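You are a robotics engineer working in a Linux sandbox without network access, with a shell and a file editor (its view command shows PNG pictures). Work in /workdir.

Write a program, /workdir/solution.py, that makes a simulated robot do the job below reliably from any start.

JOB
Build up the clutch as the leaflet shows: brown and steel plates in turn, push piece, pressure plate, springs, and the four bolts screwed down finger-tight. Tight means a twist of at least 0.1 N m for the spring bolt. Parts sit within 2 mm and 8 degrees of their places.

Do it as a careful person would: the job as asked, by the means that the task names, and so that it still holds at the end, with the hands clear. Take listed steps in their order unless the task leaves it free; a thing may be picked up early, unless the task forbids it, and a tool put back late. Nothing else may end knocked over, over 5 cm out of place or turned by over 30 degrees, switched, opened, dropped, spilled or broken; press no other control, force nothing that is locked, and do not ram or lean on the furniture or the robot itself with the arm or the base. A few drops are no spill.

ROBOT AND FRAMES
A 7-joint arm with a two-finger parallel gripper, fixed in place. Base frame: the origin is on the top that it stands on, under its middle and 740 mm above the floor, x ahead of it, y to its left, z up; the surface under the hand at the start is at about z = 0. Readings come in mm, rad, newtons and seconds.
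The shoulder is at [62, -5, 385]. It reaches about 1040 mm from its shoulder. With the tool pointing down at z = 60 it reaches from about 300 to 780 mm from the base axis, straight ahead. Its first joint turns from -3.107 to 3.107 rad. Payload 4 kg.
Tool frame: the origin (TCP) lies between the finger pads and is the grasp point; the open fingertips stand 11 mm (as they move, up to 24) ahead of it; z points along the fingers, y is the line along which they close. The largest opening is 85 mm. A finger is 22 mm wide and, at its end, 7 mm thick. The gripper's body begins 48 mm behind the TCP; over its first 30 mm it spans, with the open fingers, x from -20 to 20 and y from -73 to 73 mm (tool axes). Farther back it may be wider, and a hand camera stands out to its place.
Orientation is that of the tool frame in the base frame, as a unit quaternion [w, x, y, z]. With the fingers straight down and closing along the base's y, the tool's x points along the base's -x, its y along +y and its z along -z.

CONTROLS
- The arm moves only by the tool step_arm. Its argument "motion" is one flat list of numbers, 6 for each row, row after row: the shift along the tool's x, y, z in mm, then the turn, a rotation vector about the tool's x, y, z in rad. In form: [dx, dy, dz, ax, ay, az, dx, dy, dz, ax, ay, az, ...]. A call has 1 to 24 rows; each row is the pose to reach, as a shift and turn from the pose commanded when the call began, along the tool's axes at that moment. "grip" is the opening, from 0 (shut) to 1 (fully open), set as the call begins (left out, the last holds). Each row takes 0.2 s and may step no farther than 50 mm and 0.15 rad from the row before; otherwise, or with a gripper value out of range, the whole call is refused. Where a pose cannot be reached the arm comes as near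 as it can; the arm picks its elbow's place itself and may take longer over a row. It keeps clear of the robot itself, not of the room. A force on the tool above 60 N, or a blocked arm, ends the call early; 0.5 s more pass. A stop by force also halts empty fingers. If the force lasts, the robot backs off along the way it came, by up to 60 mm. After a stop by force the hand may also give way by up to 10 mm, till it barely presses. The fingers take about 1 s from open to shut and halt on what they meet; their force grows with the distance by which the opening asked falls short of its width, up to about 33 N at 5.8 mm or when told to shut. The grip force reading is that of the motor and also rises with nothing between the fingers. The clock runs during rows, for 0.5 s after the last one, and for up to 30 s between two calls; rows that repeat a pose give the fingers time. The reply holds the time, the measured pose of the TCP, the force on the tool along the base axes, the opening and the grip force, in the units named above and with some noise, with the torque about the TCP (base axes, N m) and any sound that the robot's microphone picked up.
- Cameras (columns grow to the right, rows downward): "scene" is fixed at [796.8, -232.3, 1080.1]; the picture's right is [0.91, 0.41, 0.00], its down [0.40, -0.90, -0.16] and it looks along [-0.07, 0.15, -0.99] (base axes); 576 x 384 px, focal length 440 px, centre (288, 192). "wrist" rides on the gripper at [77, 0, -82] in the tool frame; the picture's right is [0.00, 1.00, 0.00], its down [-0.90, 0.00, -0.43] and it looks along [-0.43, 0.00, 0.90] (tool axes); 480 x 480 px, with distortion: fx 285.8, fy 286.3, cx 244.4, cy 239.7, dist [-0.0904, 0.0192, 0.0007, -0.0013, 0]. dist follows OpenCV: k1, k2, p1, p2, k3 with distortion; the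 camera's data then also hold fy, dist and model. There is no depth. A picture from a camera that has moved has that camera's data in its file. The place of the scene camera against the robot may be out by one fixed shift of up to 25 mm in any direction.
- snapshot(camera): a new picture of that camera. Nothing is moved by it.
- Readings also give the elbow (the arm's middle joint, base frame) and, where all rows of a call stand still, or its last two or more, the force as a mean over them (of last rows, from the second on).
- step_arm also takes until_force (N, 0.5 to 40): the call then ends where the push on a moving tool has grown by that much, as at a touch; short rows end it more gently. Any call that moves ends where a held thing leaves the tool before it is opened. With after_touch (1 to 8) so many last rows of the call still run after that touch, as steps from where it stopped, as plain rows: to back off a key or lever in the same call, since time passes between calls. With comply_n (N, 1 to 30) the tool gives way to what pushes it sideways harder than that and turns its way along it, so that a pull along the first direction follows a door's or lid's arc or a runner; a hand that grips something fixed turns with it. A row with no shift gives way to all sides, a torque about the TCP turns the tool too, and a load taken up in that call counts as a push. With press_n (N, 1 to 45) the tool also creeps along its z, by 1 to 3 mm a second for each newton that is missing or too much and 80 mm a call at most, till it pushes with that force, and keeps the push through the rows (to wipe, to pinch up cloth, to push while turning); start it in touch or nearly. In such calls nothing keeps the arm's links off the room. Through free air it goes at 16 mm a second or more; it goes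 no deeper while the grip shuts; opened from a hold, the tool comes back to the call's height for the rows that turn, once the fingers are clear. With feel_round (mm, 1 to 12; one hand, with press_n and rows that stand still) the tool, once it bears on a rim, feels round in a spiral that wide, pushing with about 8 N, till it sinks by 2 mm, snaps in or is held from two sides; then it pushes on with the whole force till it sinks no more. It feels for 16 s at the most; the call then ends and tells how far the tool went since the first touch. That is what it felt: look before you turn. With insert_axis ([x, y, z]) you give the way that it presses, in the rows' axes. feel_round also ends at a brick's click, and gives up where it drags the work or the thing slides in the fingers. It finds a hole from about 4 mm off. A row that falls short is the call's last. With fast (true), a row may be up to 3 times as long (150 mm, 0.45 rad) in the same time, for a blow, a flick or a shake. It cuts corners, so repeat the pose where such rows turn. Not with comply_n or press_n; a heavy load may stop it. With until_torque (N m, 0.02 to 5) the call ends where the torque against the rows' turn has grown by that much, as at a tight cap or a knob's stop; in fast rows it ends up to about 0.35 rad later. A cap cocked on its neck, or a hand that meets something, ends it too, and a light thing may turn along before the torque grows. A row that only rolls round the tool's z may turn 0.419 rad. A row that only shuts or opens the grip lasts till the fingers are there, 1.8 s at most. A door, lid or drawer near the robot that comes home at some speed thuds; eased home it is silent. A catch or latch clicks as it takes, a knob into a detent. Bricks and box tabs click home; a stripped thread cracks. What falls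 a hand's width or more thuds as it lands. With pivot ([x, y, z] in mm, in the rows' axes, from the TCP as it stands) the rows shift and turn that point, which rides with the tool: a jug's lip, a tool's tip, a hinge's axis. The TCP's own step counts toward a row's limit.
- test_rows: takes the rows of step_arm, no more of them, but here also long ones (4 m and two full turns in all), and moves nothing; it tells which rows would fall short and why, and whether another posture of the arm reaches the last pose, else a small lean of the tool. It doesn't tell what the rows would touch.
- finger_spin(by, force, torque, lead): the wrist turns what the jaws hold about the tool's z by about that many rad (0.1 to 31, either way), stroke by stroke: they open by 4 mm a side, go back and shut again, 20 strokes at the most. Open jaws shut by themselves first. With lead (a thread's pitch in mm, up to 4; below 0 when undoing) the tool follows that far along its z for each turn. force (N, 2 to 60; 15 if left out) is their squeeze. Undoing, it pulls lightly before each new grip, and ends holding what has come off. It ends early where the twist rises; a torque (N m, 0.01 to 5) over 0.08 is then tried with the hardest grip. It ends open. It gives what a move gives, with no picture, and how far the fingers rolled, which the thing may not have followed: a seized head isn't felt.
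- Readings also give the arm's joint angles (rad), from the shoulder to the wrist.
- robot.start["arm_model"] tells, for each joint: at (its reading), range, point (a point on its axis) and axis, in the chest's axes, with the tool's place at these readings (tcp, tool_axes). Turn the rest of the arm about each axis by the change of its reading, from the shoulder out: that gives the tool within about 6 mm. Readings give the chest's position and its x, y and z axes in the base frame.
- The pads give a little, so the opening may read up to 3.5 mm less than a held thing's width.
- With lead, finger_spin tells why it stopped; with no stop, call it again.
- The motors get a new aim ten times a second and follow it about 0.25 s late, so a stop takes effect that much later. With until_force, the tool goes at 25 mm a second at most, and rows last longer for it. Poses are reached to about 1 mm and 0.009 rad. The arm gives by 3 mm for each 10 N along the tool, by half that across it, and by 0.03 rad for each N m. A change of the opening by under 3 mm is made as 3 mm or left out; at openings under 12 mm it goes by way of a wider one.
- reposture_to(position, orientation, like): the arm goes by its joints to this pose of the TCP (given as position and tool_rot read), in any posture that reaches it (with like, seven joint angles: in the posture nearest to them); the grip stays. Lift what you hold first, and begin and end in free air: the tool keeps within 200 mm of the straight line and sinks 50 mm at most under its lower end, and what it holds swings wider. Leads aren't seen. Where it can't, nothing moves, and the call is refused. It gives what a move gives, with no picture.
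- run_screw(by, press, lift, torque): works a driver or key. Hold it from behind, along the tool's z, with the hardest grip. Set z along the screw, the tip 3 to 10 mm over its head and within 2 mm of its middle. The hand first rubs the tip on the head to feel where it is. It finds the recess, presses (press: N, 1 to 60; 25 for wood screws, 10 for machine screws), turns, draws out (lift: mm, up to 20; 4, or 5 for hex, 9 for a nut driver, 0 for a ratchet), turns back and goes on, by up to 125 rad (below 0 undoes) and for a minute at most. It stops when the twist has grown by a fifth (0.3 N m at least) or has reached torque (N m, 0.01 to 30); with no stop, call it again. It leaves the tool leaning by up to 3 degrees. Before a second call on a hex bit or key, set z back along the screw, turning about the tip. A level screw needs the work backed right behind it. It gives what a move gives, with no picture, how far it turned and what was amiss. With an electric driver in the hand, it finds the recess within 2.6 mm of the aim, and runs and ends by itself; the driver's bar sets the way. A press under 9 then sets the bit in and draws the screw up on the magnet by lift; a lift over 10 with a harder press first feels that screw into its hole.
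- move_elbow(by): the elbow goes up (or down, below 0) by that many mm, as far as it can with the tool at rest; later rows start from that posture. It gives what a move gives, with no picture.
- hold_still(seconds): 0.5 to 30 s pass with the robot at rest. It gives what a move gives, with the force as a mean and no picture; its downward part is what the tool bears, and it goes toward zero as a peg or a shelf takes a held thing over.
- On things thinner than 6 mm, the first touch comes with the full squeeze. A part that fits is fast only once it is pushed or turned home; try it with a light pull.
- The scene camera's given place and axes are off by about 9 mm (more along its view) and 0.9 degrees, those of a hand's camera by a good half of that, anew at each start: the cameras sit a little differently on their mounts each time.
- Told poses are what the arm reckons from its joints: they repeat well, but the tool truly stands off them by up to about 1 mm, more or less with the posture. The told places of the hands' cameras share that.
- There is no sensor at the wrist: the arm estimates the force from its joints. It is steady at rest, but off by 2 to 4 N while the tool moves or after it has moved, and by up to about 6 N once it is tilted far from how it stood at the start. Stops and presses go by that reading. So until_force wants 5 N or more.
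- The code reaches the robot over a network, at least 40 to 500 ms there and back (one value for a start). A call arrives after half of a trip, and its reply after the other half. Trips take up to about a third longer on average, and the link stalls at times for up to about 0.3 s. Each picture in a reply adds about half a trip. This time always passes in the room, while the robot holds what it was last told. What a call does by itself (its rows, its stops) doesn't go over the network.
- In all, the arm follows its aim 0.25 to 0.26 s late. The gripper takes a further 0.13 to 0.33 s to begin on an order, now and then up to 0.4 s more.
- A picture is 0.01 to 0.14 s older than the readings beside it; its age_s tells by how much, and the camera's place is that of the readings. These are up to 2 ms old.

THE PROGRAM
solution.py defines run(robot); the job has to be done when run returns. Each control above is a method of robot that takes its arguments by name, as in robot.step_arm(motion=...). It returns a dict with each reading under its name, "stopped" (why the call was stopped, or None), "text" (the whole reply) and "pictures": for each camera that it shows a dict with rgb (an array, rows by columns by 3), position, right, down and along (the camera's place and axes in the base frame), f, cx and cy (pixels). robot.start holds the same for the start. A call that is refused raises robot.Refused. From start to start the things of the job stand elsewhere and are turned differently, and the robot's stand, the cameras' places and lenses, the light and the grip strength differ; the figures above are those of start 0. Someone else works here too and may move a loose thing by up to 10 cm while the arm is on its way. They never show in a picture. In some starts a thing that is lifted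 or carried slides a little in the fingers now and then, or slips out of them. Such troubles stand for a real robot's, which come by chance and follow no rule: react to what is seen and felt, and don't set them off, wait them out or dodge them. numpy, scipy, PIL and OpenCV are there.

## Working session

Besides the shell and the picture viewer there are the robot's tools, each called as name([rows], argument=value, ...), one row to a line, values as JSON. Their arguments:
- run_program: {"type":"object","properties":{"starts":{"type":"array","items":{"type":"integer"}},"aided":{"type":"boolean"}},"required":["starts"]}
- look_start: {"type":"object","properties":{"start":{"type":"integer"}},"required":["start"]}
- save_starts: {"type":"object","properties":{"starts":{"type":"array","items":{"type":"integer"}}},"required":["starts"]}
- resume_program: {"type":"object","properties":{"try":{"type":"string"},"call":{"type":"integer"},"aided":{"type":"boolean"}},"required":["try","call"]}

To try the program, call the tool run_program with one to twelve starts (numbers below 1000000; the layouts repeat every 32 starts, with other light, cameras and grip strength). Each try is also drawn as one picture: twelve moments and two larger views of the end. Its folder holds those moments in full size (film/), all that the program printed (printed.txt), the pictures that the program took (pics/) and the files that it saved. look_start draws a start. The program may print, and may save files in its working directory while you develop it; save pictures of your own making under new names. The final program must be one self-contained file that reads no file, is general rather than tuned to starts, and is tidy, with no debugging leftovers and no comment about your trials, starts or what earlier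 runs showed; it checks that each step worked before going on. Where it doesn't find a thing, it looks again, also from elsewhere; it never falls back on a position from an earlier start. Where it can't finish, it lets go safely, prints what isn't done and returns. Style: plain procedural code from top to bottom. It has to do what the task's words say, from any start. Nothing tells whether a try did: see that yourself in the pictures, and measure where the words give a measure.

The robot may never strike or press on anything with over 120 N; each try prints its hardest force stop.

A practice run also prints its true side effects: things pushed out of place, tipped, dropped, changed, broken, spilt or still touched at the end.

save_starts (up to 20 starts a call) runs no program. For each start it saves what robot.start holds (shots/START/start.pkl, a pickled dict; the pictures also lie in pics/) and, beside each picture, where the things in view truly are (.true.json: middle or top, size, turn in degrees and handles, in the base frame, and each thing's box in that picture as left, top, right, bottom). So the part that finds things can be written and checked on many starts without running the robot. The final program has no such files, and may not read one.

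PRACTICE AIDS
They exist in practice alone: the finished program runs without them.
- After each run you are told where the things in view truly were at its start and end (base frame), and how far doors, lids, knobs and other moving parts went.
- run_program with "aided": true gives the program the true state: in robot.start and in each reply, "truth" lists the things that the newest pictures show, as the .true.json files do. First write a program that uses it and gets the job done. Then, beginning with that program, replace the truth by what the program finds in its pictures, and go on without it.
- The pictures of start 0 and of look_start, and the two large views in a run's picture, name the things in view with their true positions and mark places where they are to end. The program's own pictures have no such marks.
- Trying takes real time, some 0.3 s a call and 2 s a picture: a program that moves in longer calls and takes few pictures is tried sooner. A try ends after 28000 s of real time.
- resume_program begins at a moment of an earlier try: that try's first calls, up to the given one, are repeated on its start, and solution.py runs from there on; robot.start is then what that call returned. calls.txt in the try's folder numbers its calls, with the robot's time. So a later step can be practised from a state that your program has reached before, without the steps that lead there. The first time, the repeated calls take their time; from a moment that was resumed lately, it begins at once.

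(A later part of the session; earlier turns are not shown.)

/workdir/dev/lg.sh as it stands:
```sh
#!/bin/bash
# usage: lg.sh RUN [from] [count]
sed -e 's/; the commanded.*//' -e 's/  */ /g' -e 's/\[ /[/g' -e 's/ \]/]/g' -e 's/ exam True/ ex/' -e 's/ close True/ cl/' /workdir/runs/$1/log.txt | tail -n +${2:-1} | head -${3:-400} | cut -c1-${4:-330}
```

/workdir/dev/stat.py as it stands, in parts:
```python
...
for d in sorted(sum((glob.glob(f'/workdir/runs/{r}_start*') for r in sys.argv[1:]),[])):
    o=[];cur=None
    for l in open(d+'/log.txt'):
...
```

run_program(starts=[92,94,89,124,37,48])

```text
start 92: the program ran to its end; ended at 1774 s after 665 calls; force stops 0; side effects: none; picture: runs/029_start92/film.png
truly, at the start (base frame, mm): friction plate middle [755.0, -65.0, 24.0], turned 135.0 degrees; steel clutch plate middle [501.0, 190.0, 23.0], turned 142.0 degrees; friction plate middle [861.0, -171.0, 24.0], turned 149.0 degrees; steel clutch plate middle [394.0, 296.0, 23.0], turned 156.0 degrees; friction plate middle [645.0, -175.0, 24.0], turned 163.0 degrees; steel clutch plate middle [284.0, 185.0, 23.0], turned 170.0 degrees; friction plate middle [751.0, -281.0, 24.0], turned 177.0 degrees; brass push piece middle [601.0, 36.0, 31.0], turned 135.0 degrees; pressure plate middle [390.0, 79.0, 34.0], turned 135.0 degrees; clutch spring middle [684.0, 12.0, 25.0], turned 135.0 degrees; clutch spring middle [552.0, 84.0, 25.0], turned -151.0 degrees; clutch spring middle [613.0, 83.0, 25.0], turned -125.0 degrees; clutch spring middle [670.0, 50.0, 25.0], turned -139.0 degrees; spring bolt middle [711.0, 60.0, 27.0], turned 135.0 degrees; spring bolt middle [617.0, 179.0, 25.0], turned 25.0 degrees; spring bolt middle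 [666.0, 147.0, 13.0], turned -27.0 degrees
truly, at the end (base frame, mm): friction plate middle [523.0, -42.0, 64.0], turned 180.0 degrees; brass push piece middle [523.0, -42.0, 67.0], turned 85.0 degrees; pressure plate middle [523.0, -42.0, 77.0], turned 136.0 degrees; clutch spring middle [523.0, -68.0, 86.0], turned 126.0 degrees; clutch spring middle [523.0, -17.0, 86.0], turned -157.0 degrees; clutch spring middle [498.0, -42.0, 86.0], turned -123.0 degrees; clutch spring middle [548.0, -42.0, 86.0], turned -112.0 degrees; spring bolt middle [523.0, -68.0, 97.0], turned 116.0 degrees; spring bolt middle [523.0, -17.0, 97.0], turned -72.0 degrees; spring bolt middle [549.0, -42.0, 97.0], turned -18.0 degrees; spring bolt middle [498.0, -42.0, 97.0], turned -83.0 degrees; clutch basket middle [523.0, -42.0, 55.0], turned 135.0 degrees; clutch parts board middle [573.0, 7.0, 14.0], turned 135.0 degrees; clutch leaflet middle [328.0, -186.0, 133.0], turned 141.0 degrees
The clutch is built up and its four bolts are finger-tight.

start 94: the program ran to its end; ended at 1862 s after 659 calls; force stops 0; side effects: none; picture: runs/029_start94/film.png
truly, at the start (base frame, mm): friction plate middle [470.0, -38.0, 24.0], turned 0.0 degrees; steel clutch plate middle [830.0, -38.0, 23.0], turned 7.0 degrees; friction plate middle [320.0, -38.0, 24.0], turned 14.0 degrees; steel clutch plate middle [980.0, -38.0, 23.0], turned 21.0 degrees; friction plate middle [470.0, 118.0, 24.0], turned 28.0 degrees; steel clutch plate middle [980.0, 118.0, 23.0], turned 35.0 degrees; friction plate middle [320.0, 118.0, 24.0], turned 42.0 degrees; brass push piece middle [680.0, -2.0, 30.0], turned 50.0 degrees; pressure plate middle [830.0, 118.0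, 34.0], turned 0.0 degrees; clutch spring middle [575.0, -42.0, 25.0], turned 0.0 degrees; clutch spring middle [717.0, 6.0, 25.0], turned 7.0 degrees; clutch spring middle [675.0, -42.0, 25.0], turned 100.0 degrees; clutch spring middle [725.0, -42.0, 25.0], turned 150.0 degrees; spring bolt middle [561.0, -111.0, 26.0], turned 44.0 degrees; spring bolt middle [726.0, -130.0, 13.0], turned 175.0 degrees; spring bolt middle [605.0, -138.0, 13.0], turned -33.0 degrees
truly, at the end (base frame, mm): friction plate middle [650.0, 110.0, 53.0], turned 90.0 degrees; friction plate middle [650.0, 110.0, 58.0], turned 45.0 degrees; friction plate middle [650.0, 110.0, 64.0], turned 45.0 degrees; brass push piece middle [651.0, 110.0, 67.0], turned 51.0 degrees; pressure plate middle [650.0, 109.0, 77.0], turned -1.0 degrees; clutch spring middle [632.0, 128.0, 86.0], turned 20.0 degrees; clutch spring middle [668.0, 91.0, 86.0], turned -40.0 degrees; clutch spring middle [668.0, 128.0, 86.0], turned 112.0 degrees; clutch spring middle [633.0, 91.0, 86.0], turned 154.0 degrees; spring bolt middle [668.0, 128.0, 97.0], turned 98.0 degrees; spring bolt middle [632.0, 128.0, 97.0], turned 149.0 degrees; spring bolt middle [632.0, 92.0, 97.0], turned -74.0 degrees; spring bolt middle [668.0, 92.0, 97.0], turned 53.0 degrees; clutch basket middle [650.0, 110.0, 55.0], turned 0.0 degrees; clutch parts board middle [650.0, 40.0, 14.0], turned 0.0 degrees; clutch leaflet middle [695.0, 375.0, 133.0], turned 6.0 degrees
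The clutch is built up and its four bolts are finger-tight.

start 89: the program ran to its end; ended at 2159 s after 835 calls; force stops 0; side effects: none; picture: runs/029_start89/film.png
truly, at the start (base frame, mm): friction plate middle [470.0, -38.0, 24.0], turned 0.0 degrees; steel clutch plate middle [830.0, -38.0, 23.0], turned 7.0 degrees; friction plate middle [320.0, -38.0, 24.0], turned 14.0 degrees; steel clutch plate middle [980.0, -38.0, 23.0], turned 21.0 degrees; friction plate middle [470.0, 118.0, 24.0], turned 28.0 degrees; steel clutch plate middle [980.0, 118.0, 23.0], turned 35.0 degrees; friction plate middle [320.0, 118.0, 24.0], turned 42.0 degrees; brass push piece middle [600.0, -3.0, 30.0], turned 141.0 degrees; pressure plate middle [830.0, 118.0, 34.0], turned 0.0 degrees; clutch spring middle [555.0, -31.0, 25.0], turned 86.0 degrees; clutch spring middle [732.0, 4.0, 25.0], turned -91.0 degrees; clutch spring middle [675.0, -42.0, 25.0], turned 100.0 degrees; clutch spring middle [725.0, -42.0, 25.0], turned 150.0 degrees; spring bolt middle [459.0, -132.0, 13.0], turned 26.0 degrees; spring bolt middle [631.0, -114.0, 26.0], turned -107.0 degrees; spring bolt middle [554.0, -133.0, 13.0], turned -144.0 degrees
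truly, at the end (base frame, mm): friction plate middle [650.0, 110.0, 53.0], turned 90.0 degrees; friction plate middle [650.0, 110.0, 58.0], turned 45.0 degrees; friction plate middle [650.0, 110.0, 64.0], turned 44.0 degrees; brass push piece middle [650.0, 110.0, 67.0], turned 146.0 degrees; pressure plate middle [650.0, 110.0, 77.0], turned -1.0 degrees; clutch spring middle [668.0, 92.0, 86.0], turned 42.0 degrees; clutch spring middle [632.0, 127.0, 86.0], turned -51.0 degrees; clutch spring middle [668.0, 128.0, 86.0], turned 107.0 degrees; clutch spring middle [632.0, 92.0, 86.0], turned 156.0 degrees; spring bolt middle [632.0, 128.0, 97.0], turned 40.0 degrees; spring bolt middle [668.0, 128.0, 97.0], turned -35.0 degrees; spring bolt middle [668.0, 92.0, 97.0], turned 173.0 degrees; spring bolt middle [632.0, 92.0, 97.0], turned -89.0 degrees; clutch basket middle [650.0, 110.0, 55.0], turned 0.0 degrees; clutch parts board middle [650.0, 40.0, 14.0], turned 0.0 degrees; clutch leaflet middle [733.0, 367.0, 133.0], turned -9.0 degrees
The clutch is built up and its four bolts are finger-tight.

start 124: the program ran to its end; ended at 1898 s after 727 calls; force stops 0; side effects: none; picture: runs/029_start124/film.png
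truly, at the start (base frame, mm): friction plate middle [755.0, -65.0, 24.0], turned 135.0 degrees; steel clutch plate middle [501.0, 190.0, 23.0], turned 142.0 degrees; friction plate middle [861.0, -171.0, 24.0], turned 149.0 degrees; steel clutch plate middle [394.0, 296.0, 23.0], turned 156.0 degrees; friction plate middle [645.0, -175.0, 24.0], turned 163.0 degrees; steel clutch plate middle [284.0, 185.0, 23.0], turned 170.0 degrees; friction plate middle [751.0, -281.0, 24.0], turned 177.0 degrees; brass push piece middle [601.0, 36.0, 31.0], turned 135.0 degrees; pressure plate middle [390.0, 79.0, 34.0], turned 135.0 degrees; clutch spring middle [684.0, 12.0, 25.0], turned 135.0 degrees; clutch spring middle [552.0, 84.0, 25.0], turned -151.0 degrees; clutch spring middle [613.0, 83.0, 25.0], turned -125.0 degrees; clutch spring middle [670.0, 50.0, 25.0], turned -139.0 degrees; spring bolt middle [711.0, 60.0, 27.0], turned 135.0 degrees; spring bolt middle [617.0, 179.0, 25.0], turned 25.0 degrees; spring bolt middle [666.0, 147.0, 13.0], turned -27.0 degrees
truly, at the end (base frame, mm): friction plate middle [524.0, -42.0, 48.0], turned 45.0 degrees; friction plate middle [523.0, -42.0, 53.0], turned -135.0 degrees; friction plate middle [523.0, -42.0, 58.0], turned 180.0 degrees; friction plate middle [523.0, -42.0, 64.0], turned 180.0 degrees; brass push piece middle [523.0, -42.0, 67.0], turned 86.0 degrees; pressure plate middle [524.0, -42.0, 77.0], turned 136.0 degrees; clutch spring middle [523.0, -68.0, 86.0], turned 139.0 degrees; clutch spring middle [524.0, -17.0, 86.0], turned -161.0 degrees; clutch spring middle [498.0, -42.0, 86.0], turned -142.0 degrees; clutch spring middle [549.0, -43.0, 86.0], turned -143.0 degrees; spring bolt middle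 [523.0, -68.0, 97.0], turned 56.0 degrees; spring bolt middle [523.0, -17.0, 97.0], turned -105.0 degrees; spring bolt middle [549.0, -42.0, 97.0], turned -37.0 degrees; spring bolt middle [498.0, -42.0, 97.0], turned -67.0 degrees; clutch basket middle [523.0, -42.0, 55.0], turned 135.0 degrees; clutch parts board middle [573.0, 7.0, 14.0], turned 135.0 degrees
The clutch is built up and its four bolts are finger-tight.

start 37: the program ran to its end; ended at 1702 s after 642 calls; force stops 0; side effects: none; picture: runs/029_start37/film.png
truly, at the start (base frame, mm): friction plate middle [685.0, -135.0, 24.0], turned 135.0 degrees; steel clutch plate middle [430.0, 119.0, 23.0], turned 142.0 degrees; friction plate middle [791.0, -242.0, 24.0], turned 149.0 degrees; steel clutch plate middle [324.0, 225.0, 23.0], turned 156.0 degrees; friction plate middle [574.0, -246.0, 24.0], turned 163.0 degrees; steel clutch plate middle [214.0, 115.0, 23.0], turned 170.0 degrees; friction plate middle [680.0, -352.0, 24.0], turned 177.0 degrees; brass push piece middle [530.0, -35.0, 31.0], turned 135.0 degrees; pressure plate middle [320.0, 9.0, 34.0], turned 135.0 degrees; clutch spring middle [613.0, -58.0, 25.0], turned 135.0 degrees; clutch spring middle [564.0, 7.0, 25.0], turned 9.0 degrees; clutch spring middle [530.0, 39.0, 25.0], turned 43.0 degrees; clutch spring middle [357.0, -67.0, 25.0], turned -51.0 degrees; spring bolt middle [646.0, 33.0, 13.0], turned 100.0 degrees; spring bolt middle [592.0, 96.0, 13.0], turned 89.0 degrees; spring bolt middle [537.0, 154.0, 13.0], turned -134.0 degrees
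truly, at the end (base frame, mm): friction plate middle [453.0, -113.0, 64.0], turned 90.0 degrees; brass push piece middle [453.0, -113.0, 67.0], turned 88.0 degrees; pressure plate middle [453.0, -113.0, 77.0], turned 135.0 degrees; clutch spring middle [452.0, -139.0, 86.0], turned 144.0 degrees; clutch spring middle [427.0, -113.0, 86.0], turned -4.0 degrees; clutch spring middle [478.0, -113.0, 86.0], turned 30.0 degrees; clutch spring middle [453.0, -88.0, 86.0], turned -27.0 degrees; spring bolt middle [427.0, -113.0, 97.0], turned 89.0 degrees; spring bolt middle [478.0, -113.0, 97.0], turned 54.0 degrees; spring bolt middle [453.0, -87.0, 97.0], turned -170.0 degrees; spring bolt middle [453.0, -138.0, 97.0], turned -98.0 degrees; clutch basket middle [453.0, -113.0, 55.0], turned 135.0 degrees; clutch parts board middle [502.0, -63.0, 14.0], turned 135.0 degrees; clutch leaflet middle [228.0, -282.0, 133.0], turned 119.0 degrees
The clutch is built up and its four bolts are finger-tight.

start 48: the program ran to its end; ended at 2155 s after 844 calls; force stops 0; side effects: none; picture: runs/029_start48/film.png
truly, at the start (base frame, mm): friction plate middle [755.0, -65.0, 24.0], turned 135.0 degrees; steel clutch plate middle [501.0, 190.0, 23.0], turned 142.0 degrees; friction plate middle [861.0, -171.0, 24.0], turned 149.0 degrees; steel clutch plate middle [394.0, 296.0, 23.0], turned 156.0 degrees; friction plate middle [645.0, -175.0, 24.0], turned 163.0 degrees; steel clutch plate middle [284.0, 185.0, 23.0], turned 170.0 degrees; friction plate middle [751.0, -281.0, 24.0], turned 177.0 degrees; brass push piece middle [637.0, -13.0, 30.0], turned 113.0 degrees; pressure plate middle [390.0, 79.0, 34.0], turned 135.0 degrees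; clutch spring middle [684.0, 12.0, 25.0], turned 135.0 degrees; clutch spring middle [648.0, 48.0, 25.0], turned -175.0 degrees; clutch spring middle [580.0, 131.0, 25.0], turned -50.0 degrees; clutch spring middle [538.0, 87.0, 25.0], turned 72.0 degrees; spring bolt middle [760.0, 14.0, 25.0], turned -138.0 degrees; spring bolt middle [593.0, 236.0, 13.0], turned 8.0 degrees; spring bolt middle [672.0, 161.0, 13.0], turned -68.0 degrees
truly, at the end (base frame, mm): friction plate middle [524.0, -42.0, 48.0], turned 135.0 degrees; friction plate middle [523.0, -42.0, 58.0], turned 180.0 degrees; friction plate middle [523.0, -42.0, 64.0], turned 179.0 degrees; brass push piece middle [523.0, -43.0, 67.0], turned 72.0 degrees; pressure plate middle [524.0, -43.0, 77.0], turned 135.0 degrees; clutch spring middle [549.0, -43.0, 86.0], turned 142.0 degrees; clutch spring middle [498.0, -43.0, 86.0], turned -171.0 degrees; clutch spring middle [523.0, -68.0, 86.0], turned -68.0 degrees; clutch spring middle [524.0, -17.0, 86.0], turned 67.0 degrees; spring bolt middle [549.0, -42.0, 97.0], turned 112.0 degrees; spring bolt middle [523.0, -68.0, 97.0], turned 2.0 degrees; spring bolt middle [523.0, -17.0, 97.0], turned -68.0 degrees; spring bolt middle [498.0, -42.0, 97.0], turned 73.0 degrees; clutch basket middle [523.0, -42.0, 55.0], turned 135.0 degrees; clutch parts board middle [573.0, 7.0, 14.0], turned 135.0 degrees; clutch leaflet middle [310.0, -207.0, 133.0], turned 148.0 degrees
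The clutch is built up and its four bolts are finger-tight.
```

```bash
cd /workdir; python3 dev/stat.py 029; for s in 92 94 89 124; do dev/lg.sh 029_start$s 1 12 170 | grep -v SURVEY; echo; done
```

```text
[22 53s p11] cal [523.18 -42.86 -0.] 135.01 mount [4.18 3.64 1.04] [0.08 0.1 0.22]
[46 113s p23] ex bolt [89.9 -222.8 28.1] L14 y10 q0.67
[60 135s p24] cl w 13.2 bolt [90.6 -222.9 28.1] L14 y10 q0.69
[79 162s p27] ex bolt [110.1 -73.7 27.1] L0 y-2 q0.67
[79 162s p27] STEADY True
[84 175s p27] short 10.0
[85 176s p27] cal [523.18 -42.86 -0.06] 135.01 mount [4.18 3.62 1.09] [0.08 0.1 0.22]
[91 188s p29] ex fricti [-180.1 -148.1 24.7] L0 y-0 q0.86
[93 193s p30] plan direct 0.2+2.8 w21/29 tilt 0->0 to [0. 0. 79.3] L0
[104 210s p31] cl w 21.1 fricti [-180. -148.2 24.7] L0 y-0 q0.72
[106 211s p32] held fricti [-180.5 -148.3 47.5] L0 y-0 q0.57 moved [0.2 -0.1 -0.1] [-0.3 -0.2 0.]

[22 54s p11] cal [651.32 109.35 -0.] 0.01 mount [-0.57 -4.35 -6.61] [0.13 -0.49 -0.08]
[48 118s p24] ex bolt [-89.4 -221.1 28.1] L4 y-16 q0.69
[61 139s p25] cl w 13.2 bolt [-89.7 -221.2 28.1] L4 y-16 q0.87
[75 158s p28] ex bolt [-26.9 -154.8 26.9] L0 y-3 q0.71
[75 158s p28] STEADY True
[81 173s p28] short 9.5
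[82 174s p28] cal [651.32 109.35 -0.46] 0.01 mount [-0.57 -4.55 -6.2] [0.13 -0.49 -0.08]
[88 187s p30] ex fricti [-180.3 -147.9 23.5] L0 y-0 q0.80
[90 191s p31] plan direct 0.3+2.7 w21/29 tilt 0->0 to [0. 0. 79.3] L0
[100 210s p32] cl w 21.1 fricti [-180. -147.9 23.5] L0 y-0 q0.65
[102 212s p33] held fricti [-180.7 -147.6 45.3] L1 y-0 q0.63 moved [-0.2 0. 0.1] [0.4 0.4 0.4]

[21 52s p11] cal [649.95 110.25 0.] 0.02 mount [3.23 4.41 9.8] [-0.45 -0.35 0.13]
[47 117s p24] ex bolt [-19.1 -223.6 28.1] L5 y12 q0.66
[55 134s p25] cl w 14.7 bolt [-19.3 -223.6 28.1] L5 y12 q0.76
[70 155s p28] ex bolt [-29. -154.9 26.6] L0 y20 q0.73
[70 155s p28] STEADY True
[76 170s p28] short 9.7
[77 171s p28] cal [649.95 110.25 -0.35] 0.02 mount [3.23 4.25 10.12] [-0.46 -0.35 0.13]
[83 185s p30] ex fricti [-179.8 -147.9 24.3] L0 y0 q0.88
[85 189s p31] plan direct 0.7+2.6 w21/29 tilt 10->10 to [0. 0. 80.8] L0
[93 203s p32] cl w 21.3 fricti [-179.3 -147.5 24.3] L0 y0 q0.71
[95 204s p33] held fricti [-179.4 -147.2 46.1] L0 y-0 q0.59 moved [-0.1 -0.1 0.] [-0.3 0.1 -0.1]

[21 50s p11] cal [523.3 -43.12 0.] 134.93 mount [-1.2 2.56 1.75] [-0.14 0.16 -0.28]
[45 106s p23] ex bolt [90. -223. 28.1] L12 y10 q0.71
[56 125s p24] cl w 13.3 bolt [90.9 -222.9 28.1] L12 y10 q0.78
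[71 146s p27] ex bolt [111.1 -73.6 26.1] L0 y9 q0.69
[71 146s p27] STEADY True
[77 159s p27] short 9.7
[78 160s p27] cal [523.3 -43.12 -0.36] 134.93 mount [-1.2 2.41 2.07] [-0.14 0.16 -0.28]
[84 172s p29] ex fricti [-179.6 -148.2 23.5] L0 y0 q0.78
[86 176s p30] plan direct 0.2+2.8 w21/29 tilt 0->0 to [0. 0. 79.3] L0
[100 196s p31] cl w 21.1 fricti [-180.1 -147.8 23.5] L0 y-0 q0.72
[102 197s p32] held fricti [-179.6 -147.6 45.1] L0 y-0 q0.58 moved [-0. -0.2 0.1] [0.2 0.3 -0.1]
Traceback (most recent call last):
  File "/workdir/dev/stat.py", line 7, in <module>
    if 'close True' in l: o.append(' '+cur)
                                   ~~~^~~~
TypeError: can only concatenate str (not "NoneType") to str
```

```bash
cd /workdir; sed -i "s/o=\[\];cur=None/o=[];cur='steady'/" dev/stat.py; python3 dev/stat.py 029; for s in 89 48 124; do echo == $s; grep -n -A7 "CARRY FAILED\|close False\|exam False\|lower False\|plan NONE" runs/029_start$s/log.txt | sed -e 's/  */ /g' | cut -c1-170 | head -50; done
```

```text
029_start124:  steady F0 T20 F20 T20 F0 T19 F0 u0 P10 s0 s1 s0x2 b0!loosex2 b0x2!loose
029_start37:  F0 T20 F10 T20 F0 T42 F1 u0 P20 s0x3 s10 b0 b2!loose r12* b53 b0
029_start48:  F0 T20 F20 T20 F0 T20!DROP SV T20 F0 u0 P10 s0x4 b0!DROP SV r12* r24!loose r42* r24* r0 b0x2!loose
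029_start89:  steady F10!DROP SV F10 T10 F30 T41 F0 T49 F30 u0 P10 s0 s1 s0x2 b0 b2!DROP SV b0!DROP SV r25* r42* r12!loose b10 b0
029_start92:  steady F0 T20 F20 T20 F0 T20 F0 u0 P10 s0x4 b3!loose b2 b0x2
029_start94:  steady F0 T10 F30 T42 F0 T42 F10 u0 P10 s0x4 b0!loosex2 b0x2
== 89
14:[96 206s p33] CARRY FAILED fricti [-144.2 -118.1 64.3] L0 y-0 q0.59
15-[119 242s p43] SURVEY pr(180,8,22) fr(-180,-142,24) fr(-330,-148,24) fr(-330,8,24) fr(-180,8,24) st(330,8,23) st(180,-148,23) st(330,-148,23) sp(82,-106,25) sp(-95,-14
16-[123 274s p45] exam True fricti [-179.5 -141.4 24.3] L0 y-1 q0.88
17-[125 278s p46] plan direct 0.3+2.6 w21/29 tilt 10->10 to [ 0. 0. 80.8] L0
18-[133 292s p47] close True w 21.3 fricti [-179. -141. 24.3] L0 y-1 q0.66
19-[135 293s p48] held fricti [-178.9 -140.2 46.3] L0 y-2 q0.68 moved [-0.1 -0.7 0.1] [-0.2 0.5 -1.2]
20-[137 298s p49] held fricti [ -0.5 -0.1 128.6] L1 y0 q0.71 moved [ 0.4 -0.3 -0. ] [-0. -1. 0.7]
21-[149 318s p51] exam True fricti [-0.2 0.1 48.8] L0 y-0 q0.71
--
107:[580 1172s p144] CARRY FAILED bolt [-45.5 -98.6 62.7] L1 y-22 q0.75
108-[603 1205s p154] SURVEY bo(98,-244,16) bo(-58,-135,27) bo(-191,-242,15)
109-[609 1221s p157] exam True bolt [ 97.7 -243.5 14.5] L0 y9 q0.58
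110-[611 1226s p158] plan direct 0.3+0.1 w13/21 tilt 0->0 to [-18. -18. 106.3] L0
111-[619 1240s p159] close True w 14.4 bolt [ 97.9 -243.5 14.5] L0 y9 q0.58
112-[621 1243s p159] STOP step_arm move<move<carry<g stopped in row 6: the held thing left the tool; the commanded pose is now the measured one [711.4 -62.5 81.1]
113:[621 1243s p159] CARRY FAILED bolt [ 61.4 -172.8 54.4] L0 y11 q0.58
114-[643 1275s p169] SURVEY bo(-58,-135,27) bo(57,-171,25 L180) bo(-191,-242,14)
115-[649 1291s p172] exam True bolt [ 57.5 -171.9 22.8] L179 y18 q0.58
116-[651 1297s p173] plan rest 5.6+8.1 w20.6/28.6 tilt 25->40 to [-252. -66. 23.1] L115
117-[663 1331s p174] close True w 20.7 bolt [ 57.3 -171.3 22.7] L179 y18 q0.81
118-[681 1361s p177] exam True bolt [-250.6 -64.8 22.7] L115 y-14 q0.63
119-[683 1366s p178] plan rest 5.1+5.5 w20.6/28.6 tilt 42->10 to [ 52. -144. 21.2] L63
120-[691 1386s p179] close True w 20.7 bolt [-250.9 -64.8 22.7] L115 y-13 q0.66
== 48
44:[221 407s p59] CARRY FAILED steel [330.2 8.6 45.8] L0 y5 q0.76
45-[242 439s p68] SURVEY pr(180,8,22) fr(-330,9,24) st(327,9,23) sp(-75,-151,24) sp(82,-163,24) sp(-25,-151,24) sp(81,-102,24) pu(-60,-100,26) bo(37,-249,14) bo(-128,-206
46-[246 456s p70] exam True steel [327.1 8.7 23.1] L0 y6 q0.88
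47-[248 460s p71] plan direct 1.8+2.8 w15.5/23.5 tilt 20->20 to [ 0. 0. 88.3] L0
48-[259 478s p72] close True w 14.4 steel [327.2 8.6 23.2] L0 y5 q0.75
49-[261 479s p73] held steel [327.2 8.6 45.1] L1 y6 q0.64 moved [-0.5 -0.4 0.1] [ 0.2 -0.2 0.3]
50-[263 484s p74] held steel [ -0. 0. 125.3] L0 y-1 q0.67 moved [ 0.1 -0.1 -0.8] [-0.5 0. -0.9]
51-[276 504s p76] exam True steel [ 0.4 0.8 61.5] L0 y0 q0.76
--
96:[528 911s p129] CARRY FAILED bolt [ 24.8 -74.6 98.1] L0 y-21 q0.80
97-[549 943s p138] SURVEY bo(26,-93,26) bo(-128,-206,23 L172) bo(88,-241,11 L115) bo(146,-246,14)
98-[555 957s p141] exam True bolt [ 88.9 -241.2 11.2] L113 y-1 q0.71
99-[558 963s p142] plan rest 7.0+5.5 w20.6/28.6 tilt 12->38 to [118. -76. 21.2] L63
100-[567 988s p143] close True w 20.5 bolt [ 88.6 -241.4 11.2] L113 y-1 q0.46
101-[585 1017s p146] exam True bolt [119. -75.1 21.4] L60 y26 q0.70
102-[588 1022s p147] plan direct 5.3+0.6 w20.6/28.6 tilt 24->36 to [ 18. 18. 106.3] L0
103-[601 1043s p148] close True w 20.9 bolt [119.3 -75. 21.4] L60 y26 q0.64
== 124
```

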